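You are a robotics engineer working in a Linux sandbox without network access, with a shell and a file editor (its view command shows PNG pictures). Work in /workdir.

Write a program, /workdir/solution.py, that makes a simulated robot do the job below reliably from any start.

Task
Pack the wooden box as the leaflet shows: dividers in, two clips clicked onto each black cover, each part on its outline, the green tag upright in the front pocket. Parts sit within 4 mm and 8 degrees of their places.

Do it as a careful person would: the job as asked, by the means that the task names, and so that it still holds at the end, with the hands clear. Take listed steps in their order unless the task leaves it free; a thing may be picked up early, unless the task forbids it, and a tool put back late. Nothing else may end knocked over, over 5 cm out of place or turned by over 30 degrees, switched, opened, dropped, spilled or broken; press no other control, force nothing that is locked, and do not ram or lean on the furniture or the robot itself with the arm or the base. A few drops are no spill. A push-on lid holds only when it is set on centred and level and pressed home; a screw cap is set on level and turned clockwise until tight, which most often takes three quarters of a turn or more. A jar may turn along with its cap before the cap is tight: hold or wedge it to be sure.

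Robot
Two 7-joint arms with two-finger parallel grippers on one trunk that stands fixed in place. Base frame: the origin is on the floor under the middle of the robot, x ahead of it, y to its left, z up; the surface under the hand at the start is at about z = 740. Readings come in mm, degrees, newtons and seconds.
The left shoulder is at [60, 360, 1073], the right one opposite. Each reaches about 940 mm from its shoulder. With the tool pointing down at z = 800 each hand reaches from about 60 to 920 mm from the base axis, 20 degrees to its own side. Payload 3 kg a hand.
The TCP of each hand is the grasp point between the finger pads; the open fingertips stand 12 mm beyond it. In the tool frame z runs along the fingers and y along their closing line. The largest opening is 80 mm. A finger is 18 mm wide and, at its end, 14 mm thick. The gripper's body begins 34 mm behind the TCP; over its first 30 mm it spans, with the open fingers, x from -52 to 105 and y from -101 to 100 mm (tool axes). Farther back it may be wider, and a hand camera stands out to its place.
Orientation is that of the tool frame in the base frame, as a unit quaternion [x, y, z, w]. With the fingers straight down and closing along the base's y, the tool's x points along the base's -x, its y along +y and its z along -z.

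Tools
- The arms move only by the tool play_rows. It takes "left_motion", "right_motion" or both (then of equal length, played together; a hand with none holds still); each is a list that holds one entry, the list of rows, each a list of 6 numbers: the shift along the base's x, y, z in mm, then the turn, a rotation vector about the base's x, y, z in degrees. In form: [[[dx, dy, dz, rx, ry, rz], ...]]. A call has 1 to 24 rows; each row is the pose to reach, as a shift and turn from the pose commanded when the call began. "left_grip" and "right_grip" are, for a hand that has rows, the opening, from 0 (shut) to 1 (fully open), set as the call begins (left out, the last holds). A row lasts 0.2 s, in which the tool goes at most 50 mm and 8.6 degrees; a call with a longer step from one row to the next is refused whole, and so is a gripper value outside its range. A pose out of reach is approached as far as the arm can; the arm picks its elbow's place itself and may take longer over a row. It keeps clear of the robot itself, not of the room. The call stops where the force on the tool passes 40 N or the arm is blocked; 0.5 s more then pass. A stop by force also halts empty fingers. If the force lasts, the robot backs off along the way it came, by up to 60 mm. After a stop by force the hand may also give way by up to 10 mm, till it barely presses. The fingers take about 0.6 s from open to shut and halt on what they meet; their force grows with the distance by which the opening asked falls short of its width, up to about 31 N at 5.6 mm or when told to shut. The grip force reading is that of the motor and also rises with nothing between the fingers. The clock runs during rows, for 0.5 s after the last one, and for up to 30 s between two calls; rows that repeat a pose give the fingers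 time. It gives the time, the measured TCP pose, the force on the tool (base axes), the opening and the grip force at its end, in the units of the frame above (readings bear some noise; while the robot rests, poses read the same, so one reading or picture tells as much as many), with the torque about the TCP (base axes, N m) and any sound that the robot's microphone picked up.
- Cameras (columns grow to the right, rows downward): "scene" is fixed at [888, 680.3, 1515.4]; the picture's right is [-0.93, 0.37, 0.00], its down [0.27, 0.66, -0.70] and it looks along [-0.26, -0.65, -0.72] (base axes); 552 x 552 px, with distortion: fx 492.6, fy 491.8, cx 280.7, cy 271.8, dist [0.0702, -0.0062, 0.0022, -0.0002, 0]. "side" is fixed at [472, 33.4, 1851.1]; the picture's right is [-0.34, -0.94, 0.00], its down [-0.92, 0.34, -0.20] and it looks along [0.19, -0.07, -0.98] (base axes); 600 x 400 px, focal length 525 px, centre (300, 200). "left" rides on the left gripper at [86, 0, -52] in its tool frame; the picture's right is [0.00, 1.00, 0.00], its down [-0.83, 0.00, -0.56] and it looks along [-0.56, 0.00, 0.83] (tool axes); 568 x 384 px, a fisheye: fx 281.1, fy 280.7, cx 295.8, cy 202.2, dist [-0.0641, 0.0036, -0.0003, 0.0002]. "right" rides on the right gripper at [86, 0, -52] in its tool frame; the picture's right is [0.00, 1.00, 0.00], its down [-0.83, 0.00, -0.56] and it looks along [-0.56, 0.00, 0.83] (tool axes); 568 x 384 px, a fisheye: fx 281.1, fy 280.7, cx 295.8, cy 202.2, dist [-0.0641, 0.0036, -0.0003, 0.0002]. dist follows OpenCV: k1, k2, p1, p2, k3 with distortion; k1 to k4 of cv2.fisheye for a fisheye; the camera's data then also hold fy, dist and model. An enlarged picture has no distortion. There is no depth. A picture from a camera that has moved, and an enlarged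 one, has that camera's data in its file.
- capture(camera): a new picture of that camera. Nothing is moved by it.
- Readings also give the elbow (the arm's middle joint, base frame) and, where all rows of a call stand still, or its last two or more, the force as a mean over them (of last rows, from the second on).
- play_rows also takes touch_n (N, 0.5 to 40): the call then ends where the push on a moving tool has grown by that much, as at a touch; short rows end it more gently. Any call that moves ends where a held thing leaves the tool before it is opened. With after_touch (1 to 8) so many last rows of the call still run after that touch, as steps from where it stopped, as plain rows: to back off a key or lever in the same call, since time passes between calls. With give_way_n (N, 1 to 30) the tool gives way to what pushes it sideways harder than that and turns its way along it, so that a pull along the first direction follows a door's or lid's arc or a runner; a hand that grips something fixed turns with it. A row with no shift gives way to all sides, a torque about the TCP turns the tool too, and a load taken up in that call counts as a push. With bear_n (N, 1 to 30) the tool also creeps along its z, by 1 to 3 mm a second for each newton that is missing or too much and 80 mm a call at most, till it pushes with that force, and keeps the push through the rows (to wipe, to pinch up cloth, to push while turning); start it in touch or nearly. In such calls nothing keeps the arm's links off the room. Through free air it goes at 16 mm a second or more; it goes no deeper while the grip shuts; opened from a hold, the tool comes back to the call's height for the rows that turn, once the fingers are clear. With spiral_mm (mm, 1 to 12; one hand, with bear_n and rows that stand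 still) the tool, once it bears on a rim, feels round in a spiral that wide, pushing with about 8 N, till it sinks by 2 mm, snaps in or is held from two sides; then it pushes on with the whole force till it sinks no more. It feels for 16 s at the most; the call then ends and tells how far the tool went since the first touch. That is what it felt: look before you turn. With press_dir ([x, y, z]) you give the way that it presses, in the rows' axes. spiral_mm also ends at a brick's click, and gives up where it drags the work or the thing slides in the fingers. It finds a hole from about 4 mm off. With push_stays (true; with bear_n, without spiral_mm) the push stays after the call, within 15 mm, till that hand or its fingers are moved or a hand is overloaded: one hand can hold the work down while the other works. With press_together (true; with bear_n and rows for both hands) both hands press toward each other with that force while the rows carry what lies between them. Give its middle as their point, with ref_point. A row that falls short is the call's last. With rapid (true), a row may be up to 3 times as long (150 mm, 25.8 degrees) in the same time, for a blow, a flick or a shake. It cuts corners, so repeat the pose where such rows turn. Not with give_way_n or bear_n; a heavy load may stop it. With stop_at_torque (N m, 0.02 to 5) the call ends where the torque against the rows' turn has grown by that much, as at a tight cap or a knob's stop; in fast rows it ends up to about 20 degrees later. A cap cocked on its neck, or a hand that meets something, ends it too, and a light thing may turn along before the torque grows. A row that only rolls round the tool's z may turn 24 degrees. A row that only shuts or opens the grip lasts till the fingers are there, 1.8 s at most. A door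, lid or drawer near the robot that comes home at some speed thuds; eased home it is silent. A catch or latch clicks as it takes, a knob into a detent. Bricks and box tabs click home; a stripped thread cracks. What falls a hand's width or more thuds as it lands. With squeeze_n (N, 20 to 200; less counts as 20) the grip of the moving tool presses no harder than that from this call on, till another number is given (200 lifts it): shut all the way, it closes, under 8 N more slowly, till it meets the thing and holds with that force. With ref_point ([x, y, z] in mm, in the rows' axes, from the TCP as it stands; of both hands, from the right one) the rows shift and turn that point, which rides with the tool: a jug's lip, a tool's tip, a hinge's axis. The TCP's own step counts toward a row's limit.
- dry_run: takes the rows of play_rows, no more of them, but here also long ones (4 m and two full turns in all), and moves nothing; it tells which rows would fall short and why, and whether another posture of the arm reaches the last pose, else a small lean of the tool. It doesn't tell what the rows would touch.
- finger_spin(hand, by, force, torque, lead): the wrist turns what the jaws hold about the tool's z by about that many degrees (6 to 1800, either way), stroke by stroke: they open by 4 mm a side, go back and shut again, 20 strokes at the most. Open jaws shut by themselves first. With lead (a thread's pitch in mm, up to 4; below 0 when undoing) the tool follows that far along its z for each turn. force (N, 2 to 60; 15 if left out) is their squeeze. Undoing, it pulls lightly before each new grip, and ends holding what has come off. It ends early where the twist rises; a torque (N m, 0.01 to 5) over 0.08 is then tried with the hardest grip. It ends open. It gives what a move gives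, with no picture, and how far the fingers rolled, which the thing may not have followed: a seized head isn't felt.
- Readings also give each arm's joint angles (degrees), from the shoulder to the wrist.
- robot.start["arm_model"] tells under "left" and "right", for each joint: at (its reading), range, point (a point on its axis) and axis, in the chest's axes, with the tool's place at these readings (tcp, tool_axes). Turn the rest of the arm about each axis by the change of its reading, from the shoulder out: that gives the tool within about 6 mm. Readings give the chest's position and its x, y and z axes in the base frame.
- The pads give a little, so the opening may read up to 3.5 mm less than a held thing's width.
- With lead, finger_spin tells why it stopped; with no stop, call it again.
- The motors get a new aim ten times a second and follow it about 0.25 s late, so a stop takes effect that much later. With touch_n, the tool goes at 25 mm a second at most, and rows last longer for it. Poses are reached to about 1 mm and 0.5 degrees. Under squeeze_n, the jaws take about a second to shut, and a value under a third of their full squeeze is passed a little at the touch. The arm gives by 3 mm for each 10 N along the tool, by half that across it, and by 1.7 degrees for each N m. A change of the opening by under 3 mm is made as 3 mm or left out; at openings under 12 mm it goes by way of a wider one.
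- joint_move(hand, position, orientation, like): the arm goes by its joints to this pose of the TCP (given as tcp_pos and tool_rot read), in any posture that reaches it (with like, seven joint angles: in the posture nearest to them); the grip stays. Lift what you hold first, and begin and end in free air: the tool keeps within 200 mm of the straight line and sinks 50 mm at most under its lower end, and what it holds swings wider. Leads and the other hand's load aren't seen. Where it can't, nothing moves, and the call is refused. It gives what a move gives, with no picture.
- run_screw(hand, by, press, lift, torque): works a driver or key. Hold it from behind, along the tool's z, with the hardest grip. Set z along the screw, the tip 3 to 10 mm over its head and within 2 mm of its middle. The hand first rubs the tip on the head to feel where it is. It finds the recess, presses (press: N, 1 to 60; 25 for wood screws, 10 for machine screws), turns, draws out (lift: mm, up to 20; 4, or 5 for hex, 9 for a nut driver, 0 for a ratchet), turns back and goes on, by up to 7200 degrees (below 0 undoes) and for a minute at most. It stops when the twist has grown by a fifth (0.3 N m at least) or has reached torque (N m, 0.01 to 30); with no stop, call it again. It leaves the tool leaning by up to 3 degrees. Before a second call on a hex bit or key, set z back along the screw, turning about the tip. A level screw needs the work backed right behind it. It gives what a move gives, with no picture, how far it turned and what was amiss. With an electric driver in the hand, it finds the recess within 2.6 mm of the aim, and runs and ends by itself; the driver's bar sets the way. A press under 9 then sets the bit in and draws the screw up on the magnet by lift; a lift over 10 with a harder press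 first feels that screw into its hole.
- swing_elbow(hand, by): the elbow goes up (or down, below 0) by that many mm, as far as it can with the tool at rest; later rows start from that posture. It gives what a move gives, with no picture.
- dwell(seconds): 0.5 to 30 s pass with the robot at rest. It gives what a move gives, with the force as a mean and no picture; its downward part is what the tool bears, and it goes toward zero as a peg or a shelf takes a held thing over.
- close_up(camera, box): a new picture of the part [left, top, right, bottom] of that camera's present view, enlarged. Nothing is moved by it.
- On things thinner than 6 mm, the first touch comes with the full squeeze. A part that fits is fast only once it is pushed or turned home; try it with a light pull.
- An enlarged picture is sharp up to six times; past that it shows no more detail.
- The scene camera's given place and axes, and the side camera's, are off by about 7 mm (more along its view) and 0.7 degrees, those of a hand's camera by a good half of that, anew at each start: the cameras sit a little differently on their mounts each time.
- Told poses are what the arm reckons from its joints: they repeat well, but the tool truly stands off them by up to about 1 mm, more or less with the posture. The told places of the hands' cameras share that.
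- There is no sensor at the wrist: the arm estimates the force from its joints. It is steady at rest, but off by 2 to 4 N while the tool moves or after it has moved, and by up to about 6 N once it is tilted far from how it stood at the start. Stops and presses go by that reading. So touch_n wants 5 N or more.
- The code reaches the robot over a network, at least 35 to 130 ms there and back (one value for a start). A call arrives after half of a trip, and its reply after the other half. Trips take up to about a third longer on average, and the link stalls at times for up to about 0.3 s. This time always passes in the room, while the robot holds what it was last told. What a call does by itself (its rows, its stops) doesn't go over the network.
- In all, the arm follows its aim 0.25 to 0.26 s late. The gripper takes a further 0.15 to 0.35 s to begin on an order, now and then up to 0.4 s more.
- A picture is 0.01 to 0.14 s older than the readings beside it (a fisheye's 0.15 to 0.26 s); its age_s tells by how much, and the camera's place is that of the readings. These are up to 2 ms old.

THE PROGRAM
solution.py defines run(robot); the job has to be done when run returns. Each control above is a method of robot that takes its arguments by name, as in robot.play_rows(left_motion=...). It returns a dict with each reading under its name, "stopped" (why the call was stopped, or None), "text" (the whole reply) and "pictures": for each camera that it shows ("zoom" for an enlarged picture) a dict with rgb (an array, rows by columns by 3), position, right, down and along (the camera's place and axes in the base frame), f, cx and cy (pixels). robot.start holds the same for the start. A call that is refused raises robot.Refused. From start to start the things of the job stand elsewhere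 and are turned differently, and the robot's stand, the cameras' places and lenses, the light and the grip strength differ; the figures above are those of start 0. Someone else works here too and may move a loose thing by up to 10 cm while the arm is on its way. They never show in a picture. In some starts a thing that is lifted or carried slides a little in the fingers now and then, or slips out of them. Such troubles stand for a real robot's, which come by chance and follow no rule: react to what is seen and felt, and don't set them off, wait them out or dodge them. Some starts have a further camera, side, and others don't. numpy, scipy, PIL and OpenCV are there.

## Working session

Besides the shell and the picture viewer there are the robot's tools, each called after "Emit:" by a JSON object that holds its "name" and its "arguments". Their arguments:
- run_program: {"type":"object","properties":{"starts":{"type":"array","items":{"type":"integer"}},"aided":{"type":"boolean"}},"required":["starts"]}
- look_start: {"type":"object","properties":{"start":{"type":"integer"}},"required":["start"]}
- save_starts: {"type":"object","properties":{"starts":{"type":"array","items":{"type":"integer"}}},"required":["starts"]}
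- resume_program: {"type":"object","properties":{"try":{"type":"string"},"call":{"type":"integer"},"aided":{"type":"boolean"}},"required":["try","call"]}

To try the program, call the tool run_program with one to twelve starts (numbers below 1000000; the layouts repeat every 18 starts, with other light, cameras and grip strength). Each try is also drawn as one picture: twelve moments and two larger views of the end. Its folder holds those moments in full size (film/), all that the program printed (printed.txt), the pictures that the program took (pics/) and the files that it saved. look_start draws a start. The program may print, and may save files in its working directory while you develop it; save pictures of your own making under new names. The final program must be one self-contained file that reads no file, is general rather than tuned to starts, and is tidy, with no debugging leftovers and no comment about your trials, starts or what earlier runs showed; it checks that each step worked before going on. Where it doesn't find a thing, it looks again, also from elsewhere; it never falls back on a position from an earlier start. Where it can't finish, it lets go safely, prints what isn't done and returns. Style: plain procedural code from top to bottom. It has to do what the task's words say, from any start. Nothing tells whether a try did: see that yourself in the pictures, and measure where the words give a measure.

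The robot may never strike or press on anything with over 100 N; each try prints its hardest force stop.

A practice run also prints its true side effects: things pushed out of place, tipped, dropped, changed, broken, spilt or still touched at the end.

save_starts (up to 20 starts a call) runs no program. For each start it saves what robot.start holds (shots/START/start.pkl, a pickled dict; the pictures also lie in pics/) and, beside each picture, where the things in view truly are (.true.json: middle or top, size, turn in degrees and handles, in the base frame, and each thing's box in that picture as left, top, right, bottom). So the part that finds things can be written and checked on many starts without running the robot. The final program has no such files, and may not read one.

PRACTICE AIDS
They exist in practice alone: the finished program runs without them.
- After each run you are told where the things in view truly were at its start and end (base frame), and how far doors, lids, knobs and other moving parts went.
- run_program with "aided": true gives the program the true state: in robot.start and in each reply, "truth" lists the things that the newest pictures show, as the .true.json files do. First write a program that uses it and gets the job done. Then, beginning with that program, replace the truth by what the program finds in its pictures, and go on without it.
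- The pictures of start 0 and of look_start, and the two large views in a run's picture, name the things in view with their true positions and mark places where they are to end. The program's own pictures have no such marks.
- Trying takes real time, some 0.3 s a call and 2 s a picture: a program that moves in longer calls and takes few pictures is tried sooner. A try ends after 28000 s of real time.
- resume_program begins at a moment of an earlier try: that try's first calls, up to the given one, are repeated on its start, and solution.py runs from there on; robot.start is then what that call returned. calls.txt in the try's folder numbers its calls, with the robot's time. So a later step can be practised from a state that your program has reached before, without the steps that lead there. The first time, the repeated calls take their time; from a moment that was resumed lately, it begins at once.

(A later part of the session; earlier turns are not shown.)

```bash
cd /workdir && cat src/60_do.py
```

```text
# ------------------------------------------------------------------ getting about

def load_points(hand):
    """Points of the hand and of what it holds, in the tool's frame."""
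    points, load = [BODY, finger_points(width(hand))], load_of(hand)
    if load:
        corners = corners_of(load["thing"]["kind"])
        points.append(placed(load["pose"], lattice(corners.min(0), corners.max(0), 8)))
    return np.vstack(points)


def clear_height(hand, poses):
    """By how much the poses have to be raised for the hand and its load to pass over everything."""
    load = load_of(hand)
    points, margin = np.vstack([placed(pose, load_points(hand)) for pose in poses]), 12.0
    if load and load["way"]["rest"] == FLAT:
        margin += abs(load["way"]["tips"][0]) / 3
    return max(0.0, margin - room_gap(points), margin - height_over(points, obstacles(but=load and load["thing"]), margin))


def travel(hand, pose):
    """Go to a pose, or as near as the arm reaches: up as far as needed, across and down. False if it didn't get there."""
    start, pose = S["aim"][hand], in_reach(hand, pose)
    level = max(start[2, 3], pose[2, 3])
    ends = [raised(end, level - end[2, 3]) for end in (start, pose)]
    lift = clear_height(hand, between(hand, *ends, 12) + ends)
    ends = [in_reach(hand, raised(end, lift)) for end in ends]
    poses = []
    for a, b, step in zip([start] + ends, ends + [pose], (20, 35, 20)):
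        if np.abs(change_of(a, b)).max() > 0.01:
            poses += [in_reach(hand, on_the_way) for on_the_way in between(hand, a, b, step)]
    return play(hand, poses + [pose]) or np.abs(change_of(tool_pose(hand), pose)).max() < 12


def rest_pose(hand):
    return tool_at(PARKED[hand], 0, -10)


def straighten(hand):
    """Give an arm its first posture back if its elbow has wandered round."""
    if abs(S["read"][hand + "_joint angles"][2]) < 45 or S["load"]:
        return
    pose = shifted(rest_pose(hand), [90, -SIDE[hand] * 220, 0])
    travel(hand, raised(S["aim"][hand], (pose - S["aim"][hand])[2, 3]))
    note("straighten", hand, S["read"][hand + "_joint angles"])
    with contextlib.suppress(S["robot"].Refused):
        S["read"] = S["robot"].joint_move(hand=hand, position=pose[:3, 3].tolist(), like=S["posture"][hand],
                                          orientation=Rotation.from_matrix(pose[:3, :3]).as_quat().tolist())
        S["aim"][hand] = tool_pose(hand)
    note("straightened", hand, S["read"][hand + "_joint angles"], S["read"]["stopped"])


def use(hand):
    """Get the other hand out of the way and this one ready."""
    other = OTHER[hand]
    straighten(other)
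    if np.abs(change_of(S["aim"][other], rest_pose(other))).max() > 5:
        travel(other, rest_pose(other))
    straighten(hand)


def look_past(hand, at=None, span=None):
    """A picture in which what the hand holds counts as being in the way."""
    view, load = look(hand, at, span), load_of(hand)
    if load:
        corners = placed(load["pose"], corners_of(load["thing"]["kind"]))
        view["blocks"].append((corners.min(0) - 2, corners.max(0) + 2))
    return view


def look_from(hand, pose):
    travel(hand, pose)
    return look_past(hand)


def look_round(hand, p):
    """Pictures of the table round a point."""
    yaw = bearing(hand, p)
    return [look_from(hand, tool_at(placed(pose_at([p[0], p[1], TABLE], yaw), spot), yaw, pitch))
            for spot, pitch in (((-60, 70, 250), -15), ((-60, -70, 250), -15), ((70, 0, 250), -5))]


# ------------------------------------------------------------------ surveying the table

def sweep(shift):
    """Pictures of the whole table from both hands."""
    views = []
    for hand in SIDE:
        use(hand)
        set_grip(hand, 80)
        spots = [(560, y, 300, -20) for y in (460, 290, 120)] + [(740, y, 260, 0) for y in (120, 290, 460)]
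        views += [look_from(hand, tool_at([x + shift, SIDE[hand] * (y - shift), TABLE + z], 0, pitch)) for x, y, z, pitch in spots]
    return views


def box_views(hand, turns):
    """Enlarged pictures of the box from above, with the hand turned by each of `turns`."""
    middle, views = S["box"][:3, 3], []
    for by, height in turns:
        travel(hand, tool_at(middle + [0, 0, height], bearing(hand, middle) + by, -8))
        views.append(view_of(hand, S["robot"].close_up(camera=hand, box=[126, 10, 466, 350])["pictures"]["zoom"]))
    return views


def learn_box(views):
    """Find the box, seat both hand cameras by its outlines and read which way round it stands."""
    S["box"] = rough_box(views, (300, -650), (1000, 650))
    for hand in ("right", "left"):
        use(hand)
        close = box_views(hand, [(0, 200), (-SIDE[hand] * 90, 170), (-SIDE[hand] * 45, 140), (SIDE[hand] * 45, 170)])
        if not calibrate(close + best_views([view for view in views if view["hand"] == hand], S["box"][:3, 3], 2)):
            S["box"] = None
            return False
        note("calibrated", hand, change_of(S["told mount"][hand], S["mount"][hand]), S["box"][:3, 3], yaw_of(S["box"]))
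    S["box"] = max((S["box"], S["box"] @ pose_at([0, 0, 0], 180)), key=lambda box: label_match(box, close))
    return True


def new_thing(kind, pose):
    """A loose thing: `step` is the one it is packed by, `on` the cover it is clicked onto, `sure` whether it was seen from all round."""
    return dict(kind=kind, pose=pose, step=None, on=None, sure=False)


def missing(kind):
    return COUNT[kind] - sum(thing["kind"] == kind for thing in S["things"])


def list_things(views):
    """List anew the loose things that the views show standing on the table or in the box."""
    S["things"] = packed(*COUNT)
    box, middle = (S["box"], np.array(BOX_OUTER) + 3), S["box"][:2, 3]
    for kind, inside in itertools.product(COUNT, (False, True)):
        if not missing(kind) or (inside and kind in PLATES):
            continue
        taken = [(thing["pose"], SIZE[thing["kind"]][:2] / 2 + (14 if thing["kind"] in PLATES and thing["step"] is None else 3)) for thing in S["things"]]
        if inside:
            found = [pose for pose in find(kind, views, middle - 190, middle + 190, TABLE + FLOOR, taken) if covers(*box, pose[:3, 3])]
        else:
            found = find(kind, views, WORK_LOW, WORK_HIGH, TABLE + (RACK_FOOT if kind in PLATES else 0), taken + [box])
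        for pose in found:
            if missing(kind) and not any(covers(other, half + SIZE[kind].min() / 2, pose[:3, 3]) for other, half in taken):
                S["things"].append(new_thing(kind, pose))
                taken.append((pose, SIZE[kind][:2] / 2 + 3))
    note("things", [(t["kind"], *np.rint([*t["pose"][:2, 3], yaw_of(t["pose"])]).astype(int).tolist()) for t in S["things"] if t["step"] is None])


def move_box(box):
    for thing in packed(*COUNT):
        thing["pose"] = box @ np.linalg.inv(S["box"]) @ thing["pose"]
    S["box"] = box


def fit_box(views, start, mm):
    """Correct the box's pose, which is within about `mm` of `start`; False if the views don't show it there."""
    box, quality, shown = align("box", start, views, [mm, mm, 0, 0, 0, mm / 4])
    note("box", change_of(S["box"], box)[[0, 1, 5]], quality, shown, pic=(views[-1], "box", box))
    if quality > 0.5 and shown > 0.1:
        move_box(box)
    return quality > 0.5 and shown > 0.1


def follow_box(views):
    """Find the box again where it may have been moved to."""
    if fit_box(views, S["box"], 3.0):
        return True
    rough = rough_box(views, S["box"][:2, 3] - 330, S["box"][:2, 3] + 330)
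    move_box(min(twins("box", rough), key=lambda box: abs(wrap(yaw_of(box) - yaw_of(S["box"])))))
    return fit_box(views, S["box"], 7.0) and fit_box(views, S["box"], 2.0)


def close_views(kind, p):
    """Enlarged pictures of a place from all round."""
    hand, views = nearer_hand(p), []
    use(hand)
    set_grip(hand, 80)
    for turn in (-115, -40, 40, 115):
        yaw = easy_yaw(hand, p) + turn
        spot = placed(pose_at([*p[:2], TABLE], yaw), [35, 0, 120 + SIZE[kind].max() / 3])
        travel(hand, tool_at(spot, yaw))
        views.append(look(hand, p, 1.3 * SIZE[kind].max() + 50))
    return views


def search(thing, views, low, high):
    """Look closely at the likeliest places at which the views show a thing; True if it is found at one."""
    kind, places, best, found = thing["kind"], [], 0.42, None
    for _, rough in find_anyhow(thing, views, np.array(low), np.array(high)):
        p = middle_of(kind, rough)
        if best < 0.7 and len(places) < 3 and all(np.linalg.norm(p[:2] - other) > 25 for other in places):
            places.append(p[:2])
            close = close_views(kind, p)
            for score, pose in find_anyhow(thing, close, p[:2] - 20, p[:2] + 20):
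                if score > best:
                    best, found = score, pose
                    note("FOUND", kind, score, middle_of(kind, found), tilt_of(found), pic=(marked(kind, close[1]), kind, found))
    if found is not None:
        place(thing, found)
        thing["sure"] = True
    return found is not None


def survey():
    """Look over the table, from other places too if need be, till the box and all things are found."""
    for shift in (0, 45, -35):
        views = sweep(shift)
        S["grey"] = {hand: table_grey([view for view in views if view["hand"] == hand]) for hand in SIDE}
        if not (learn_box(views) if S["box"] is None else follow_box(best_views(views, S["box"][:3, 3] + [0, 0, RIM], 3))):
            continue
        S["room"] = map_room(views)
        list_things(views)
        if not packed(*COUNT):
            S["rack"] = max(S["rack"], [thing["pose"] for thing in S["things"] if thing["kind"] in DIVIDERS], key=len)
            S["stand"] = S["stand"] or [thing["pose"] for thing in S["things"] if thing["kind"] == "tag"]
        for kind in COUNT:
            for _ in range(missing(kind)):
                thing = new_thing(kind, S["box"])
                if search(thing, views, WORK_LOW, WORK_HIGH):
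                    S["things"].append(thing)
        if not any(map(missing, COUNT)):
            return
    if S["box"] is None:
        raise Stuck("the box was not found")


def look_again(hand, thing):
    """Look for a thing that isn't where it should be: near there first, then everywhere."""
    thing["step"], p = None, middle_of(thing["kind"], thing["pose"])
    use(hand)
    set_grip(hand, 80)
    views = look_round(hand, p)
    fit_box(views, S["box"], 3.0)
    if not search(thing, views, p[:2] - 190, p[:2] + 190):
        survey()


# ------------------------------------------------------------------ measuring from close by

def spread_for(kind, mm):
    return [mm, mm, 0, 0, 0, 0 if kind == "clip" else 50 * mm / SIZE[kind].max()]


def measure(hand, kind, pose, mm=3.0):
    """The pose of a thing that stands about at `pose`, from where the hand is; None if it isn't there."""
    view = look_past(hand, placed(pose, [0, 0, SIZE[kind][2] / 2]), 1.5 * SIZE[kind].max() + 25)
    found, quality, shown = align(kind, pose, [view], spread_for(kind, mm))
    good = quality > 0.75 or (quality > (0.45 if kind in PLATES else 0.33) and right_colour(kind, found, [view]))
    good = good and shown > 0.3 and whole_length(kind, found, [view])
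    note("measure", kind, change_of(pose, found)[[0, 1, 5]], quality, shown, good, pic=(view, kind, found))
    return found if good else None


def track_box(hand):
    """Correct the box's pose by a picture from where the hand is; False if the hand had to go and look for it."""
    if fit_box([look_past(hand)], S["box"], 2.0):
        return True
    if not follow_box(look_round(hand, S["box"][:3, 3])) and not follow_box(look_round(hand, S["box"][:3, 3] + [50, 0, 0])):
        raise Stuck("the box was not found again")
    return False


def in_hand(hand, roll):
    """Look whether the held thing has tipped or slid in the fingers. A divider shows only its edge there."""
    load = S["load"]
    kind = load["thing"]["kind"]
    if kind in DIVIDERS or load["way"]["rest"] != UPRIGHT:
        return
    view = look(hand, placed(tool_pose(hand) @ load["pose"], [0, 0, SIZE[kind][2] / 2]), 1.5 * SIZE[kind].max() + 25)
    expected, tip = view["tool"] @ load["pose"], 0.7 + abs(roll) / 2
    spreads = ([0.8, 0.7, 0.5, 0.5, 0, 0], [0.8, 0.7, 4, 0.5, 0, 0]) if kind == "clip" else ([0.1, 0.7, 0.1, tip, 0.1, 0.7], [1.5, 0.7, 5, tip, 4, 0.7])
    still, slid = (align(kind, expected, [view], spread, view["tool"]) for spread in spreads)
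    moved = np.linalg.norm(placed(slid[0], corners_of(kind)) - placed(still[0], corners_of(kind)), axis=1).max()
    pose, quality, _ = slid if slid[1] > max(0.5, still[1] + 0.1) and moved > 3.2 else still
    note("in hand", kind, change_of(load["pose"], np.linalg.inv(view["tool"]) @ pose), still[1], slid[1], moved, pic=(view, kind, pose))
    if quality > 0.4:
        load["pose"] = np.linalg.inv(view["tool"]) @ pose


def place(thing, pose):
    """Note a thing's new pose, and that of the clips on it."""
    for clip in S["things"]:
        if clip["on"] is thing:
            clip["pose"] = pose @ np.linalg.inv(thing["pose"]) @ clip["pose"]
    thing["pose"] = pose


# ------------------------------------------------------------------ taking and putting

def view_point(hand, kind, pose, on):
    """The tool pose from which a thing is measured for the grip `on`: for a plate, one that faces it."""
    if kind not in PLATES or abs(on[1, 1]) < 0.5 or tilt_of(pose) > 45:
        return raised(pose @ on, 60)
    above = placed(pose, [0, 0, SIZE[kind][2] + 30 + 0.38 * SIZE[kind][0]])
    middle = easy_yaw(hand, above)
    return tool_at(above, middle + wrap(yaw_of(pose) + 90 - middle, 180))


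def load_up(thing, key):
    """Count a thing as carried in the hold `key`."""
    way = GRIPS[thing["kind"]][key[1]]
    S["load"] = dict(thing=thing, key=key, hand=key[0], way=way, pose=np.linalg.inv(tool_on(way, key[2])))
    thing.update(step=None, on=None)


def unload():
    """Count the carried thing as lying where the hand has it."""
    load, S["load"] = S["load"], None
    place(load["thing"], tool_pose(load["hand"]) @ load["pose"])


def locate(job, on):
    """Go over a thing and, if it stands level, measure it from there; its pose, or None if it isn't there."""
    hand, thing = job["hand"], job["thing"]
    kind, pose, sure = thing["kind"], job["start"], thing["sure"]
    thing["sure"] = False
    for _ in range(3):
        if not travel(hand, view_point(hand, kind, pose, on)):
            return None
        found = measure(hand, kind, pose, 8.0 if kind in PLATES else 3.0) if tilt_of(pose) < 4 else None
        if found is None:
            return pose if sure else None
        moved, pose = np.linalg.norm((found - pose)[:3, 3]), found
        if moved < 2.5:
            break
    for slots in (S["rack"], S["stand"]) if kind in PLATES and not sure else ():
        slots[:] = [pose if np.linalg.norm((slot - pose)[:3, 3] * [1, 1, 10]) < 15 else slot for slot in slots]
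    return pose
< truncated lines 328-333 >
...job["roll"])
    use(hand)
    set_grip(hand, 80)
    pose = locate(job, on)
    if pose is None:
        return False
    place(thing, pose)
    set_grip(hand, way["before"])
    up = max((-(pose @ tool_on(way, 0, roll))[:3, 2] for roll in (0, job["roll"])), key=lambda up: up[2])
    height = ((placed(pose, corners_of(kind)) - placed(pose, way["tips"])) @ up).max() + 8
    over, deeper = shifted(pose @ on, height * up), 0.0
    if way["rest"] == FLAT:
        deeper = np.clip(height_over(placed(pose @ on, finger_points(way["before"])), obstacles(but=thing), 0) + 0.5, 2, 6)
    if kind in PLATES or up[2] < 0.99:
        travel(hand, raised(over, 20))
    move(hand, over, step=10, rest=1)
    if way["rest"] != UPRIGHT:
        settle(hand, over)
    short = lower(hand, shifted(pose @ on, -deeper * up)) - deeper
    if short < 2.5:
        set_grip(hand, way["hold"])
    note("take", kind, hand, short, width(hand), push(hand))
    if short >= 2.5 or not holding(hand, way):
        set_grip(hand, way["before"])
        move(hand, in_reach(hand, shifted(S["aim"][hand], 60 * up)), step=10)
        return False
    load_up(thing, job["key"])
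    if deeper:
        S["load"]["pose"] = np.linalg.inv(tool_pose(hand)) @ pose
    move(hand, raised(S["aim"][hand], 25 if kind in PLATES else 12), step=5)
    return True


def drag(thing, hand, tool, way, motions):
    """Press on a thing with shut fingers and slide it along."""
    kind, pose = thing["kind"], thing["pose"]
    note("== drag", kind, hand, angles(hand, tool), tool[:3, 3], change_of(tool, motions[-1] @ tool)[[0, 1, 5]])
    S["tried"].append((way, middle_of(kind, pose)))
    use(hand)
    set_grip(hand, 0)
    if not travel(hand, raised(tool, 25)):
        return
    settle(hand, raised(tool, 15))
    depth = placed(tool, finger_points(0))[:, 2].min() - TABLE
    felt = lower(hand, raised(tool, -depth), 1.5) - depth
    note("felt", felt, depth, push(hand))
    if 1 - depth < felt < 4.5:
        stages = [S["aim"][hand]] + [motion @ S["aim"][hand] for motion in motions]
        play(hand, [row for a, b in zip(stages, stages[1:]) for row in between(hand, a, b, 5)], bear_n=6)
        place(thing, motions[-1] @ pose)
    move(hand, in_reach(hand, raised(tool_pose(hand), 50)), step=8)


def lean_in(hand, tool):
    """Bring a hand upright to its own side of a meeting and lean it from there into the pose."""
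    travel(hand, tool_at([tool[0, 3], SIDE[hand] * 230, MEETING[2]], angles(hand, tool)[0]))
    move(hand, tool, step=20, rest=1)
    settle(hand, tool)


def swung(hand):
    """The pose in the giving tool of a divider, which may have swung in its fingers, as the other hand's camera sees it."""
    load = S["load"]
    kind, giver, views = load["thing"]["kind"], tool_pose(load["hand"]), [marked(load["thing"]["kind"], look(hand))]
    poses = [pose_at([0, 0, 8]) @ nudge([0, 0, 0, 0, swing, 0]) @ pose_at([0, 0, -8]) @ load["pose"] for swing in np.arange(-30, 30.1, 0.5)]
    scores = [agreement(kind, giver @ pose, views) for pose in poses]
    note("swing", np.argmax(scores) / 2 - 30, max(scores), scores[60], pic=(views[0], kind, giver @ poses[np.argmax(scores)]))
    return poses[np.argmax(scores)] if max(scores) > 0.3 else load["pose"]


def hand_over(job):
    """Pass the held thing to the other hand; False if that didn't get hold of it."""
    giver, (key, giving, taking) = job["hand"], job["meeting"]
    hand, way = key[0], GRIPS[job["thing"]["kind"]][key[1]]
    lean_in(giver, giving)
    set_grip(hand, way["before"])
    lean_in(hand, taking @ pose_at([0, 0, -45]))
    if job["thing"]["kind"] in DIVIDERS:
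        S["load"]["pose"] = swung(hand)
        move(giver, tool_for(giving @ np.linalg.inv(tool_on(job["way"], 0))), step=5, rest=1)
    lower(hand, taking)
    set_grip(hand, way["hold"])
    note("handover", change_of(tool_pose(hand), taking), width(hand), S["read"][hand + "_contact_force"])
    taken = holding(hand, way)
    if taken:
        load_up(job["thing"], key)
    free, opening = (giver, job["way"]["after"]) if taken else (hand, way["before"])
    set_grip(free, opening)
    move(free, S["aim"][free] @ pose_at([0, 0, -60]), step=6)
    use(OTHER[free])
    return taken


def let_go(hand):
    """Open the grip and draw the hand straight up."""
    opening = S["load"]["way"]["after"]
    unload()
    set_grip(hand, opening)
    move(hand, raised(S["aim"][hand], 22), step=5)
    move(hand, in_reach(hand, raised(S["aim"][hand], 45)), step=15, rest=1)


def tool_for(pose):
    """The tool pose that brings the carried thing to `pose`."""
    return pose @ np.linalg.inv(S["load"]["pose"])


def next_offset(step):
    """A small shift for this attempt at a step: none at first, then to each side in turn."""
    S["attempts"][step] += 1
    return pose_at([*RETRIES[(S["attempts"][step] - 1) % len(RETRIES)], 0])


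def press_clip(hand, seated):
    """Push the held clip down into its socket, keeping it on the socket's axis, till it clicks."""
    S["heard"], idle = "", push(hand)
    for _ in range(26):
        miss, force = (seated - tool_pose(hand))[:3, 3], push(hand) - idle
        note(" press", miss, force, S["heard"])
        if "snap" in S["heard"] or force > 30 or (force > 9 and miss[2] < -3.2) or miss[2] > 5:
            break
        move(hand, shifted(S["aim"][hand], [*(0.6 * miss[:2]), -0.9]))
    note("pressed", miss, force, S["heard"])
    for _ in range(8):
        if push(hand) - idle > 3:
            move(hand, shifted(S["aim"][hand], [*(0.6 * (seated - tool_pose(hand))[:2, 3]), 1.2]))
    return "snap" in S["heard"]


def cover_under(step):
    return min(packed("cover"), key=lambda cover: np.linalg.norm((cover["pose"] - S["box"] @ seat_of(step))[:3, 3]))


def goal_of(step):
    """Where a step's thing has to go now: for a clip, the socket of the cover as that lies."""
    goal = S["box"] @ seat_of(step)
    if STEPS[step][0] != "clip":
        return goal
    sockets = [cover_under(step)["pose"] @ pose_at([0, y, SOCKET_FLOOR]) for y in SOCKETS]
    return min(sockets, key=lambda socket: np.linalg.norm((socket - goal)[:3, 3]))


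def find_socket(hand, step):
    """The middle of a socket's floor, measured past the clip in the hand; None if it isn't seen."""
    cover = cover_under(step)
    found = measure(hand, "cover", cover["pose"], 2.0)
    if found is None:
        return None
    place(cover, found)
    socket = raised(goal_of(step), -SOCKET_FLOOR)
    view = look_past(hand, placed(socket, [0, 0, SOCKET_TOP]), 45)
    found, quality, shown = align("socket", socket, [view], [0.8, 0.8, 0, 0, 0, 0])
    note("socket", change_of(socket, found)[:2], quality, shown, pic=(view, "socket", found))
    return placed(found if quality > 0.4 else socket, [0, 0, SOCKET_FLOOR])


def put_clip(job):
    """Click the held clip into its socket; False if it is still in the hand."""
    hand, step, yaw = job["hand"], job["step"], yaw_of(job["end"])
    for attempt in range(3):
        over = tool_for(pose_at(goal_of(step)[:3, 3] + [0, 0, RIM + 15], yaw))
        travel(hand, shifted(over, placed(pose_at([0, 0, 0], yaw), [45, 0, 10 * attempt])))
        in_hand(hand, 0)
        socket = find_socket(hand, step) if track_box(hand) else None
        if socket is None:
            continue
        seated = tool_for(pose_at(socket, yaw) @ next_offset(step))
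        if move(hand, raised(seated, RIM), rest=1) and lower(hand, raised(seated, 6.5), 3.0) < 2:
            settle(hand, raised(seated, 6.0))
            if press_clip(hand, seated):
                let_go(hand)
                job["thing"].update(on=cover_under(step), pose=goal_of(step))
                S["clicked"].add(step)
                return True
        move(hand, raised(seated, RIM), step=6)
    return False


def set_down(hand, end):
    """Lower the held thing till it stands at `end`, feeling for the slot with the tag; gives how far above that it stopped."""
    kind, short = S["load"]["thing"]["kind"], 0
    past = -0.3 if kind in PLATES else 0.3
    for aside in (0, 1.5, -1.5, 3, -3) if kind == "tag" and tilt_of(end) < 4 else (0,):
        tool = tool_for(end @ pose_at([0, aside, 0]))
        if aside:
            move(hand, raised(S["aim"][hand], 6), step=6)
            move(hand, raised(tool, short + 5), step=3, rest=1)
        short = lower(hand, raised(tool, 3)) + 3
        if short < 4.5:
            short = lower(hand, raised(tool, -past), 1.0) - past
        note("put", kind, hand, short, push(hand), aside)
        if short < 4.5:
            break
    return short


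def put_in_box(job):
    """Set the held thing on its place in the box; False if it is still in the hand."""
    hand, kind = job["hand"], job["thing"]["kind"]
    seat, near = np.linalg.inv(S["box"]) @ job["end"], np.linalg.norm((job["end"] - job["start"])[:3, 3]) < 12
    above = RIM + 15 - seat[2, 3]
    for attempt in range(3):
        height = 12
        if attempt or not near:
            travel(hand, raised(tool_for(S["box"] @ seat), above))
            in_hand(hand, job["roll"])
            height = above - 9
            if not track_box(hand):
                continue
        end = S["box"] @ seat @ next_offset(job["step"])
        move(hand, raised(tool_for(end), height), step=10, rest=1)
        settle(hand, raised(tool_for(end), height))
        if set_down(hand, end) < (14 if kind in DIVIDERS else 2.8):
            let_go(hand)
            place(job["thing"], end)
            return True
        move(hand, in_reach(hand, raised(tool_for(end), above + 30)), step=6)
        if kind in DIVIDERS:
            break
    return False


def put_aside(end, roll):
    """Set the held thing down at a resting place."""
    hand, thing = S["load"]["hand"], S["load"]["thing"]
    travel(hand, raised(tool_for(end), 60 if thing["kind"] in PLATES else 35))
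    in_hand(hand, roll)
    move(hand, raised(tool_for(end), 28), step=5, rest=1)
    settle(hand, raised(tool_for(end), 28))
    short = set_down(hand, end)
    let_go(hand)
    place(thing, end)
    return short < 4.5


def press_home(job):
    """Press on a divider with shut fingers; True if its top is felt where that of a seated one is."""
    hand, tips = job["hand"], job["way"]["tips"]
    top = raised(job["thing"]["pose"] @ tool_on(job["way"], job["pitch"]), SIZE["long"][2] - tips[2])
    set_grip(hand, 0)
    travel(hand, raised(top, 30))
    felt = lower(hand, raised(top, -5), 1.5) - 5
    note("felt", felt, push(hand))
    move(hand, raised(top, 40), step=8)
    return abs(felt) < 2.5


def in_place(kind, pose, step):
    """Whether a thing at this pose sits well at a step's place; a clip must also have clicked there."""
    off = np.linalg.inv(goal_of(step)) @ pose
    note("CHECK", kind, off[:3, 3], wrap(yaw_of(off), 180))
    near = np.linalg.norm(off[:2, 3]) < dict(clip=6, tag=4).get(kind, 3) and abs(off[2, 3]) < 3 and tilt_of(off) < 8
    return near and (step in S["clicked"] if kind == "clip" else abs(wrap(yaw_of(off), 180)) < 4)


def check(hand, thing):
    """Look whether a packed thing sits at its place in the box; if not, it counts as loose again."""
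    kind, yaw = thing["kind"], angles(hand, S["aim"][hand])[0]
    use(hand)
    set_grip(hand, 80)
    for turn, ahead, height in ((0, 35, 150), (0, 0, 130), (40, 20, 170)):
        yaw -= turn * np.sign(yaw - easy_yaw(hand, thing["pose"][:3, 3]))
        over = placed(pose_at(goal_of(thing["step"])[:3, 3] * [1, 1, 0], yaw), [ahead, 0, TABLE + height])
        travel(hand, tool_at(over, yaw))
        found = measure(hand, kind, thing["pose"]) if track_box(hand) else None
        if found is not None:
            place(thing, found)
            if not in_place(kind, found, thing["step"]):
                thing.update(step=None, sure=True)
            return
    look_again(hand, thing)


def put_anywhere(roll):
    """Set the held thing down at the nearest resting place, or else where it was taken."""
    thing = S["load"]["thing"]
    rest = first_resting_place(thing, [S["load"]["key"]], None, obstacles(but=thing))
    return put_aside(rest[1] if rest else thing["pose"], roll)


def carry(job):
    """Bring the thing just taken to the end of its way and check it there; False if it has to be looked for."""
    hand, thing, step = job["hand"], job["thing"], job["step"]
    kind, upright = thing["kind"], job["way"]["rest"] == UPRIGHT
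    if "meeting" in job:
        return put_aside(job["end"], 0) if hand_over(job) else put_anywhere(0) and upright
    if "direct" not in job:
        return put_aside(job["end"], job["roll"]) and upright
    if not (put_clip(job) if kind == "clip" else put_in_box(job)):
        return put_anywhere(job["roll"])
    thing["step"] = step
    if kind in DIVIDERS:
        return press_home(job)
    check(hand, thing)
    if kind == "clip" and thing["step"] is not None and len(packed("clip")) % 2 == 0:
        check(hand, thing["on"])
    return True


def attempt(job):
    """Take a thing and carry it, and look for it if that goes wrong."""
    hand, thing = job["hand"], job["thing"]
    note("== job", thing["kind"], hand, job["key"][1], job["pitch"], job["roll"], job["start"][:2, 3], job["end"][:2, 3], "direct" in job, "meeting" in job, job["cost"])
    S["tried"].append((job["key"][:2], middle_of(thing["kind"], thing["pose"])))
    try:
        if take(job) and carry(job):
            return
    except Lost:
        hand = S["load"]["hand"]
        unload()
        note("LOST", thing["kind"], thing["pose"][:3, 3])
        move(hand, in_reach(hand, raised(S["aim"][hand], 50)), step=10)
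        if thing["kind"] in DIVIDERS and "direct" in job and np.linalg.norm((thing["pose"] - job["end"])[:2, 3]) < 5:
            place(thing, job["end"])
            if press_home(job):
                thing["step"] = job["step"]
                return
    look_again(hand, thing)


def pack(step):
    """Try once to bring a thing one stage nearer to its place for this step, first one that is in the way there; False if there is no way."""
    kind, goal = STEPS[step][0], goal_of(step)
    loose = [thing for thing in S["things"] if thing["kind"] == kind and thing["step"] is None]
    there = [thing for thing in loose if np.linalg.norm((thing["pose"] - goal)[:3, 3]) < 45]
    boxed = [thing for thing in loose if covers(S["box"], np.array(BOX_OUTER), middle_of(kind, thing["pose"]))]
    for thing in there:
        if thing["sure"] and kind not in DIVIDERS and in_place(kind, thing["pose"], step):
            thing.update(step=step, sure=False, on=cover_under(step) if kind == "clip" else None)
            return True
    for things in (there, boxed, loose):
        job = plan(things, goal) if things else None
        if job:
            attempt(dict(job, step=step))
            return True
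        for thing in things:
            way = plan_drag(thing)
            if way:
                drag(thing, *way)
                look_again(way[0], thing)
                return True
    return False
```

```bash
cd /workdir && cat src/50_plan.py src/70_run.py
```

```text
# ------------------------------------------------------------------ choosing how to hold a thing

def grip(tips, yaw, before, after, span, lean=0, sway=0, cost=0, hold=0, rest=UPRIGHT, slack=0):
    """A way to hold a thing that rests as `rest`.

    It has the fingertips in the thing's frame, the tool's yaw, the openings before and after, the width
    that is held, and by how much the tool may lean about the closing line and sway across it."""
    return dict(tips=np.array(tips, float), yaw=yaw, before=before, after=after, span=span, lean=lean, sway=sway, cost=cost,
                hold=hold, rest=rest, slack=slack)


def flat_grips(places):
    return [grip((x, -0.5, 23), yaw, 58, 56, 46, rest=FLAT, cost=(x / 22) ** 2) for x in places for yaw in (0, 180)]


def sideways_grips(thickness):
    return [grip((-8, y, thickness / 2), yaw, 32, 28, thickness, rest=SIDEWAYS, slack=1, cost=10 - abs(y) / 4) for y in (-34, 0, 34) for yaw in (-90, 90)]


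def scooping_grips():
    """Grips on a lying clip from every side, also off its middle, for where there is little room."""
    return [grip(np.array([4, 0, 12]) + lying(CLIP_SIDE)[:3, :3].T @ placed(pose_at([0, 0, 0], yaw), [off, 0, 0]), yaw, 31, 30, 19, 0 if off or yaw % 18 else 24,
                 rest=CLIP_SIDE, slack=5, cost=20 + 3 * abs(off)) for yaw in range(0, 360, 6) for off in (0, -3, 3)]


GRIPS = {
    "long": [grip((x, 0, 32), 0, 30, 20, 4, 16, 40, cost=abs(x)) for x in (0, -24, 24)] + flat_grips((-133, -108, -86, -63, 0, 63, 86, 108, 133)),
    "short": [grip((-30, 0, 32), 0, 30, 20, 4, 16, 40), grip((30, 0, 32), 0, 30, 20, 4, 16, 40, cost=8)] + flat_grips((-100, -76, -52, 0, 52, 76, 100)),
    "tag": [grip((0, 0, 49), 90, 76, 72, 60, 24, slack=-1), grip((0, 0, 46), 0, 26, 20, 4, 24, 30, cost=25)]
           + [grip((0, -0.5, 14), yaw, 74, 70, 60, rest=FLAT, slack=-1) for yaw in (-90, 90)]
           + [grip((0, -0.5, 32), yaw, 76, 74, 64, rest=FLAT, slack=-1, cost=10) for yaw in (0, 180)]
           + [grip(tips, yaw, 26, 20, 4, rest=rest) for tips, rest in (((-17, 0, 22), SIDEWAYS), ((0, 0, 13), UPTURNED)) for yaw in (0, 180)],
    "cover": [grip((0, 0, 7), 90, 0, 0, 11.5, 8, 13, hold=20), grip((0, 0, 4), 90, 58, 54, 42, 38, 13, cost=20)] + sideways_grips(14),
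    "cup": [grip((0, 0, 19.5), 90, 60, 46.5, 42, 38, 13), grip((0, 0, 22), 90, 0, 0, 8, 8, 13, hold=17, cost=45)]
           + [grip((0, 45, 18), yaw, 18, 14, 3.5, 38, 13, cost=40) for yaw in (0, 180)]
           + [grip((-4, y, 15), yaw, 46, 42, 30, 16, rest=CUP_SIDE, cost=10 - abs(y) / 4) for y in (-32, 0, 32) for yaw in (-90, 90)]
           + [grip((0, y, 14), 90, 60, 52, 39, rest=UPTURNED, slack=2) for y in (-25, 25)],
    "bezel": [grip((0, 0, 7), 0, 22, 14, 7.5, 16, 13), grip((0, 0, 4), 90, 60, 56, 43, 38, 13, cost=20)] + sideways_grips(17),
    "clip": [grip((0, 0, 9.5), 0, 28, 17, 12, 24)]
            + [grip((5.5, 0, -1), yaw, 32, 28, 18, rest=CLIP_SIDE, slack=1) for yaw in (0, 180)]
            + [grip((0, 0, 4), 0, 28, 24, 16, rest=UPTURNED)] + scooping_grips(),
}


def tool_on(way, pitch, roll=0):
    """The tool's pose in the frame of the thing that it holds."""
    lie = lying(way["rest"])[:3, :3]
    axes = lie.T @ tool_at([0, 0, 0], way["yaw"], pitch, roll)[:3, :3]
    return framed(way["tips"] + lie[2] * (5 + 6 * abs(np.sin(np.radians(pitch)))) - 7 * axes[:, 2], axes)


def twins(kind, pose):
    """The poses in which a thing looks and fits the same."""
    return [pose @ pose_at([0, 0, 0], yaw) for yaw in np.arange(0, 360, 6 if kind == "clip" else 180)]


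BODY = np.vstack([lattice((-24, -101, -35.5), (24, 101, -35.5), 6), lattice((-32, -101, -50), (32, 101, -50), 12),
                  lattice((-52, -28, -46), (-30, 28, -46), 7), lattice((70, -20, -42), (105, 20, -42), 7),
                  lattice((-55, -55, -110), (110, 55, -110), 22), lattice((-65, -65, -190), (65, 65, -190), 26)])


@functools.lru_cache
def finger_points(opening):
    profile = [(0, 12), (4, 12), (8, 12), (11, 12), (14.5, 12), (14.5, 3), (14.5, -6), (17.5, -10.5), (20.5, -15), (23.5, -19.5),
               (26.5, -24), (32, -29), (38, -33)]
    return np.array([(x, side * (opening / 2 + y), z) for y, z in profile for x in (-9, -4.5, 0, 4.5, 9) for side in (-1, 1)])


def block_of(kind, pose):
    """An upright block round a thing: its frame, half sizes and top."""
    frame, points = level_frame(kind, pose), placed(pose, np.vstack(pieces_of(kind)))
    return frame, np.abs(within(frame, points)[:, :2]).max(0), points[:, 2].max()


def blocks_at(pose, parts):
    """Upright blocks for parts, each a middle, half sizes and a top in the frame `pose`."""
    return [(pose @ pose_at([*middle, 0]), np.array(half, float), pose[2, 3] + top) for middle, half, top in parts]


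def box_walls():
    (inner_x, inner_y), (outer_x, outer_y) = BOX_INNER, BOX_OUTER
    parts = [(POCKET[:2], (34, 6), 33)]
    for side in (-1, 1):
        parts += [((side * (inner_x + outer_x) / 2, 0), ((outer_x - inner_x) / 2, outer_y), RIM),
                  ((0, side * (inner_y + outer_y) / 2), (outer_x, (outer_y - inner_y) / 2), RIM),
                  ((side * (outer_x + 6), 0), (7, 65), RIM - 8)]
    return blocks_at(S["box"], parts)


def obstacles(but=None):
    """Upright blocks for the box, the holders and every thing except one."""
    if S["box"] is None:
        return []
    blocks = box_walls() + blocks_at(S["box"], [((0, 0), BOX_OUTER, 0)])
    for slot, half in zip(S["rack"], (21, 30, 30)):
        cheeks = [((x, side * (half + 3) / 2), (9, (half - 3) / 2), RACK_BAR_TOP) for x in RACK_BARS for side in (-1, 1)]
        blocks += blocks_at(slot, [((0, 0), (90, half), 0)] + cheeks)
    for slot in S["stand"]:
        blocks += blocks_at(slot, [((0, 0), (34, 21), 0)] + [((0, y), (34, 4.5), RACK_BAR_TOP) for y in (-7.5, 7.5)])
    return blocks + [block_of(thing["kind"], thing["pose"]) for thing in S["things"] if but is None or (thing is not but and thing["on"] is not but)]


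def gap_to(points, blocks):
    """The least distance from points to the blocks."""
    gap = np.inf
    for pose, half, top in blocks:
        near = points[points[:, 2] < top + 30]
        if len(near):
            local = np.abs((near[:, :2] - pose[:2, 3]) @ pose[:2, :2]) - half
            gap = min(gap, np.maximum(local.max(1), near[:, 2] - top).min())
    return gap


def depth_in(kind, pose, blocks):
    """How far a thing at this pose stands clear of the table and the blocks; below 0 it would be in them."""
    points = placed(pose, np.vstack(pieces_of(kind)))
    return min(gap_to(points, blocks), points[:, 2].min() - TABLE)


def height_over(points, blocks, margin):
    """How far points could sink before one meets the table or a block that is wider by `margin`."""
    heights = [points[covers(pose, half + margin, points), 2].min(initial=np.inf) - top for pose, half, top in blocks]
    return min([points[:, 2].min() - TABLE] + heights)


def room_gap(points):
    return (points[:, 2] - TABLE - height_at(S["room"], points)).min()


def strain(hand, tool, opening, blocks, own):
    """How awkward a tool pose is; infinite if it is out of reach or the hand would touch something."""
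    reach, twist = reach_left(hand, tool), abs(angles(hand, tool)[0] - easy_yaw(hand, tool[:3, 3]))
    inward = 410 - np.linalg.norm((placed(tool, [0, 0, -207]) - S["shoulder"][hand])[:2])
    if reach < 3 or twist > 140 or inward > 90:
        return np.inf
    body, fingers = placed(tool, BODY), placed(tool, finger_points(opening))
    gap = min(gap_to(fingers, blocks), 25)
    if gap >= 1:
        gap = min(gap, gap_to(body, blocks + [own]), room_gap(body) - 3)
    return np.inf if gap < 1 or room_gap(fingers) < 0.5 else 40 / gap + 80 / reach + max(0, twist - 90) / 5 + max(0, inward) / 4


def as_resting(kind, pose, rest):
    """Those twins of a pose that come nearest to this way of resting."""
    poses = twins(kind, pose)
    tilts = [tilt_of(twin @ lying(rest).T) for twin in poses]
    return [twin for twin, tilt in zip(poses, tilts) if tilt < min(tilts) + 0.01 and tilt < 85]


def easiest(hand, poses, way, pitch, opening, blocks, own, rolls=(0,)):
    """The least awkward tool pose that holds a thing resting at one of `poses` in this way: cost, thing's pose, roll."""
    best = (np.inf, None, 0)
    for roll in rolls if poses else ():
        on = tool_on(way, pitch, roll)
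        for twin in poses:
            lean = 180 - tilt_of(twin @ on)
            cost = 1.5 * abs(roll) + max(0, lean - np.hypot(pitch, roll)) / 2
            if cost < best[0] and lean < 45:
                best = min(best, (cost + strain(hand, twin @ on, opening, blocks, own), twin, roll), key=lambda option: option[0])
    return best


def holds_at(kind, pose, blocks, picking):
    """For each hand, grip and pitch that works at a pose, the easiest tool pose there."""
    found, trapped = {}, kind in PLATES and tilt_of(pose) > 70 and depth_in(kind, raised(pose, 4), blocks) < -2.5
    own, poses = block_of(kind, pose), {rest: as_resting(kind, pose, rest) for rest in {way["rest"] for way in GRIPS[kind]}}
    for hand in () if trapped else SIDE:
        for k, way in enumerate(GRIPS[kind]):
            rolls = [r for r in (0, -5, 5, -9, 9, -13, 13, -20, 20, -30, 30, -40, 40) if abs(r) <= way["sway"] * picking]
            for pitch in (p for p in (0, -8, 8, -16, 16, -24, 24, -31, 31, -38, 38) if abs(p) <= way["lean"]):
                option = easiest(hand, poses[way["rest"]], way, pitch, way["before" if picking else "after"], blocks, own, rolls)
                if np.isfinite(option[0]):
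                    found[hand, k, pitch] = option
    return found


def base_cost(kind, key):
    return GRIPS[kind][key[1]]["cost"] + abs(key[2]) * (3 if kind == "clip" else 1)


def tried_before(thing, way):
    """What it costs that a way has been tried more than once on a thing that lies here."""
    middle = middle_of(thing["kind"], thing["pose"])
    return 50 * max(0, sum(way == other and np.linalg.norm(middle - p) < 20 for other, p in S["tried"]) - 1)


def ranked(kind, holds):
    return sorted(holds, key=lambda key: base_cost(kind, key) + holds[key][0])


def resting_places(thing, rest, blocks):
    """Poses at which a thing can be set down for a new grip, the nearest to it and the box first."""
    kind, lie, middle = thing["kind"], resting(thing["kind"], rest), S["box"][1, 3]
    in_holder = kind in PLATES and rest == UPRIGHT
    if in_holder:
        spots = [slot for slot in S["rack"] if not any(covers(slot, np.array([150, 10]), other["pose"][:3, 3])
                                                       for other in S["things"] if other is not thing and other["step"] is None)]
        if kind == "tag":
            spots = [slot @ pose_at([x, 0, 0]) for slot in spots for x in RACK_BARS] + S["stand"]
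    else:
        yaws = range(0, 360, 30) if rest != UPRIGHT else [0] if kind == "clip" else range(0, 180, 30)
        spots = [pose_at([x, y, TABLE], yaw) @ lie for x, y in grid((360, middle - 400), (720, middle + 420), 40).reshape(-1, 2) for yaw in yaws]
    half = np.maximum(np.abs(placed(lie, corners_of(kind))[:, :2]).max(0) + 22, 60)
    around = within(lie, lattice((*-half, 5), (*half, 5), 10))
    for spot in sorted(spots, key=lambda spot: np.linalg.norm((spot - thing["pose"])[:2, 3]) + np.linalg.norm((spot - S["box"])[:2, 3])):
        points = placed(spot, around)
        if in_holder or (points[:, 0].min() > WORK_LOW[0] and room_gap(points) > 0 and gap_to(points, blocks) > 0):
            yield spot


def first_resting_place(thing, keys, onward, blocks):
    """The nearest resting place that one of the holds `keys` gets to and one of `onward`, if any, takes it from."""
    kind = thing["kind"]

    def works(key, spot, opening):
        way = GRIPS[kind][key[1]]
        cost, twin, _ = easiest(key[0], as_resting(kind, spot, way["rest"]), way, key[2], way[opening], blocks, block_of(kind, spot))
        return twin if cost < 18 else None

    for spot in resting_places(thing, GRIPS[kind][keys[0][1]]["rest"], blocks):
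        if not onward or any(works(key, spot, "before") is not None for key in onward):
            for key in keys:
                twin = works(key, spot, "after")
                if twin is not None:
                    return key, twin
    return None


def leaning_in(hand, lean):
    """The tool's poses at the meeting place as it leans toward the other hand with its camera outward or behind."""
    return tool_at(MEETING, -90 * SIDE[hand], lean), tool_at(MEETING, 0, 0, -SIDE[hand] * lean)


def meetings(kind, key):
    """The upright holds in which the other hand can take over a thing held as `key`, each with the poses of both tools."""
    hand, way, found = OTHER[key[0]], GRIPS[kind][key[1]], []
    giving, poses = finger_points(way["after"]), twins(kind, np.linalg.inv(tool_on(way, 0)))
    takers = [(k, other) for k, other in enumerate(GRIPS[kind]) if other["rest"] == UPRIGHT and way["slack"] < 3]
    for (k, other), pitch, twin in itertools.product(takers, (0, 16), poses):
        relative = twin @ tool_on(other, pitch)
        lean, taking = tilt_of(relative) / 2, placed(relative, finger_points(other["before"]))
        for giver, taker in itertools.product(leaning_in(key[0], lean), leaning_in(hand, lean)):
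            if np.allclose((giver @ relative)[:3, :3], taker[:3, :3], atol=0.03):
                giver = shifted(giver, -giver[:3, :3] @ relative[:3, 3] / 2)
                gap = min(cdist(np.vstack([BODY, giving]), placed(relative, BODY)).min(), cdist(BODY, taking).min())
                if gap > 14 and cdist(giving, taking).min() > 3.5:
                    found.append((other["cost"] + 2 * pitch - gap, (hand, k, pitch), giver, giver @ relative))
    return [meeting[1:] for meeting in sorted(found, key=lambda meeting: meeting[0])]


def plan_righting(thing, picks, blocks):
    """For a thing that lies: a handover that stands it up or else a place to lay it down where one can begin."""
    kind, keys = thing["kind"], ranked(thing["kind"], picks)
    rest, ends, handovers = GRIPS[kind][keys[0][1]]["rest"], {}, {}
    for key in ((hand, k, 0) for hand in SIDE for k, way in enumerate(GRIPS[kind]) if way["rest"] == rest):
        for meeting in meetings(kind, key):
            if meeting[0] not in ends:
                ends[meeting[0]] = first_resting_place(thing, [meeting[0]], None, blocks)
            if ends[meeting[0]]:
                handovers.setdefault(key, dict(key=key, end=ends[meeting[0]][1], meeting=meeting, onward=60))
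    ready = [handovers[key] for key in keys if key in handovers]
    relay = not ready and handovers and first_resting_place(thing, keys[:3], list(handovers), blocks)
    return [dict(key=relay[0], end=relay[1], onward=120)] if relay else ready[:1]


def plan(things, goal):
    """Choose a thing and how to carry it: straight to the goal, or else to a place where it can be taken anew."""
    kind, jobs = things[0]["kind"], []
    for thing in things:
        blocks = obstacles(but=thing)
        picks, puts = holds_at(kind, thing["pose"], blocks, True), holds_at(kind, goal, blocks, False)
        picks = {key: (pick[0] + tried_before(thing, key[:2]), *pick[1:]) for key, pick in picks.items()}
        standing = {key: pick for key, pick in picks.items() if GRIPS[kind][key[1]]["rest"] == UPRIGHT}
        options = [dict(key=key, end=puts[key][1], direct=True, onward=puts[key][0]) for key in standing if key in puts]
        if standing and puts and min((base_cost(kind, key) + picks[key][0] + puts[key][0] for key in picks if key in puts), default=np.inf) > 70:
            onward = ranked(kind, puts)[:3]
            relay = first_resting_place(thing, ranked(kind, standing)[:3], onward, blocks)
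            if relay:
                options.append(dict(key=relay[0], end=relay[1], onward=40 + base_cost(kind, onward[0]) + puts[onward[0]][0]))
        if len(picks) > len(standing):
            options += plan_righting(thing, {key: pick for key, pick in picks.items() if key not in standing}, blocks)
        for option in options:
            key, (cost, start, roll) = option["key"], picks[option["key"]]
            jobs.append(dict(option, cost=base_cost(kind, key) + cost + option["onward"], thing=thing, hand=key[0], way=GRIPS[kind][key[1]],
                             pitch=key[2], start=start, roll=roll))
    return min(jobs, key=lambda job: job["cost"], default=None)


def presses_on(thing, blocks):
    """The best tool poses in which shut fingers press on a thing, each with its cost and hand."""
    own = frame, half, top = block_of(thing["kind"], thing["pose"])
    reach, presses = np.maximum(half - 12, 5), []
    yaws = np.r_[np.arange(0, 360, 15), yaw_of(S["box"]) - yaw_of(frame) + np.arange(0, 360, 90)]
    for x, y in lattice((*-reach, 0), (*reach, 0), reach.max() / 3)[:, :2]:
        options = []
        for hand, yaw, pitch in itertools.product(SIDE, yaws, (0, -15, 15, -30)):
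            tool = frame @ tool_on(grip((x, y, top - frame[2, 3]), yaw, 0, 0, 0), pitch)
            options.append((strain(hand, tool, 0, blocks, own) + abs(pitch) / 2 + 8 * np.hypot(*(x, y) / half), hand, tool))
        presses += sorted(options, key=lambda press: press[0])[:8]
    return sorted((press for press in presses if np.isfinite(press[0])), key=lambda press: press[0])


def slides(kind, pose, yaw, blocks):
    """The motions, ever longer, that slide a thing in one direction; a divider veers and turns where it grazes something."""
    room, step = min(depth_in(kind, raised(pose, 2), blocks), 0) - 1.5, max(6, SIZE[kind].max() / 20)
    veers = list(itertools.product((0, -2, 2, -4, 4, -7, 7), (0, -1, 1, -2.5, 2.5))) if kind in DIVIDERS else [(0, 0)]
    motion = np.eye(4)
    for _ in range(24):
        ahead, options = pose_at(middle_of(kind, motion @ pose), yaw), []
        for aside, turn in veers:
            onward = ahead @ pose_at([step, aside, 0], turn) @ np.linalg.inv(ahead) @ motion
            depth = depth_in(kind, raised(onward @ pose, 2), blocks)
            if depth >= room:
                options.append((min(depth, 0.5) - abs(aside) / 8 - abs(turn) / 4, onward))
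                if depth >= 0.5 and not aside and not turn:
                    break
        if not options:
            return
        motion = max(options, key=lambda option: option[0])[1]
        yield motion


def ease_after(kind, pose, blocks):
    """What the best grip costs on a thing that has been slid to this pose; a divider drops flat once nothing holds it up."""
    frame, perched = level_frame(kind, pose), 0
    if kind in DIVIDERS and frame[2, 3] > TABLE + 4:
        flat = pose_at([*frame[:2, 3], TABLE], yaw_of(frame)) @ resting(kind, FLAT)
        pose, perched = (flat, 0) if depth_in(kind, raised(flat, 2), blocks) > 1 else (pose, 25)
    return min((base_cost(kind, key) + 3 * hold[0] + perched for key, hold in holds_at(kind, pose, blocks, True).items()), default=np.inf)


def plan_drag(thing):
    """For a thing that no grip gets at: the hand, the tool pose that presses on it, the direction and the motions that free it."""
    kind, pose, blocks = thing["kind"], thing["pose"], obstacles(but=thing)
    if holds_at(kind, pose, blocks, True):
        return None
    own, presses, best, drag = block_of(kind, pose), presses_on(thing, blocks), np.inf, None
    for k, yaw in enumerate(np.r_[yaw_of(own[0]) + np.arange(0, 360, 90), yaw_of(S["box"]) + np.arange(0, 360, 22.5)]):
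        left, motions = list(presses), []
        for motion in slides(kind, pose, yaw, blocks):
            motions = motions + [motion]
            while left and not all(np.isfinite(strain(left[0][1], moved @ left[0][2], 0, blocks, own)) for moved in motions[::-1]):
                del left[0]
            cost = left[0][0] + 2 * len(motions) + tried_before(thing, k) if left else np.inf
            if cost >= best:
                break
            cost += ease_after(kind, motion @ pose, blocks)
            if cost < best:
                best, drag = cost, (*left[0][1:], k, motions)
    return drag


# ------------------------------------------------------------------ the job

def begin(robot):
    start = robot.start
    S.clear()
    S.update(robot=robot, read=start, heard="", box=None, things=[], rack=[], stand=[], load=None,
             tried=[], attempts=[0] * len(STEPS), clicked=set(), room=np.zeros(grid(MAP_LOW, MAP_HIGH, MAP_PITCH).shape[:2]))
    S["aim"] = {hand: tool_pose(hand) for hand in SIDE}
    S["shoulder"] = {hand: np.array(start["arm_model"][hand]["point"][0]) + start["chest position"] for hand in SIDE}
    S["posture"] = {hand: start[hand + "_joint angles"] for hand in SIDE}
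    S["lens"] = {hand: start["pictures"][hand] for hand in SIDE}
    S["told mount"] = {hand: np.linalg.inv(tool_pose(hand)) @ told_camera(S["lens"][hand]) for hand in SIDE}
    S["mount"] = dict(S["told mount"])


def work():
    """Do the steps in their order, and at the end look once more at the parts on their outlines."""
    survey()
    blocked = []
    for _ in range(50):
        step = steps_left()[0]
        if not pack(step):
            if blocked.count(step) == 2:
                raise Stuck("no way was found to bring a " + STEPS[step][0])
            blocked.append(step)
            survey()
        for thing in [] if steps_left() else packed(*COLUMN):
            check(nearer_hand(S["box"][:3, 3]), thing)
        if not steps_left():
            return
    raise Stuck("too many attempts have failed")


def clear_away():
    """Set down what is still held and take both hands away from the box."""
    if S["load"]:
        try:
            put_anywhere(0)
        except Lost:
            unload()
    for hand in SIDE:
        use(hand)


def run(robot):
    begin(robot)
    for stage in (work, clear_away):
        try:
            stage()
        except (Stuck, robot.Refused) as reason:
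            print("Stopped:", reason)
    print("Not packed: " + ", ".join(STEPS[step][0] for step in steps_left()) if steps_left() else "The box is packed.")
```

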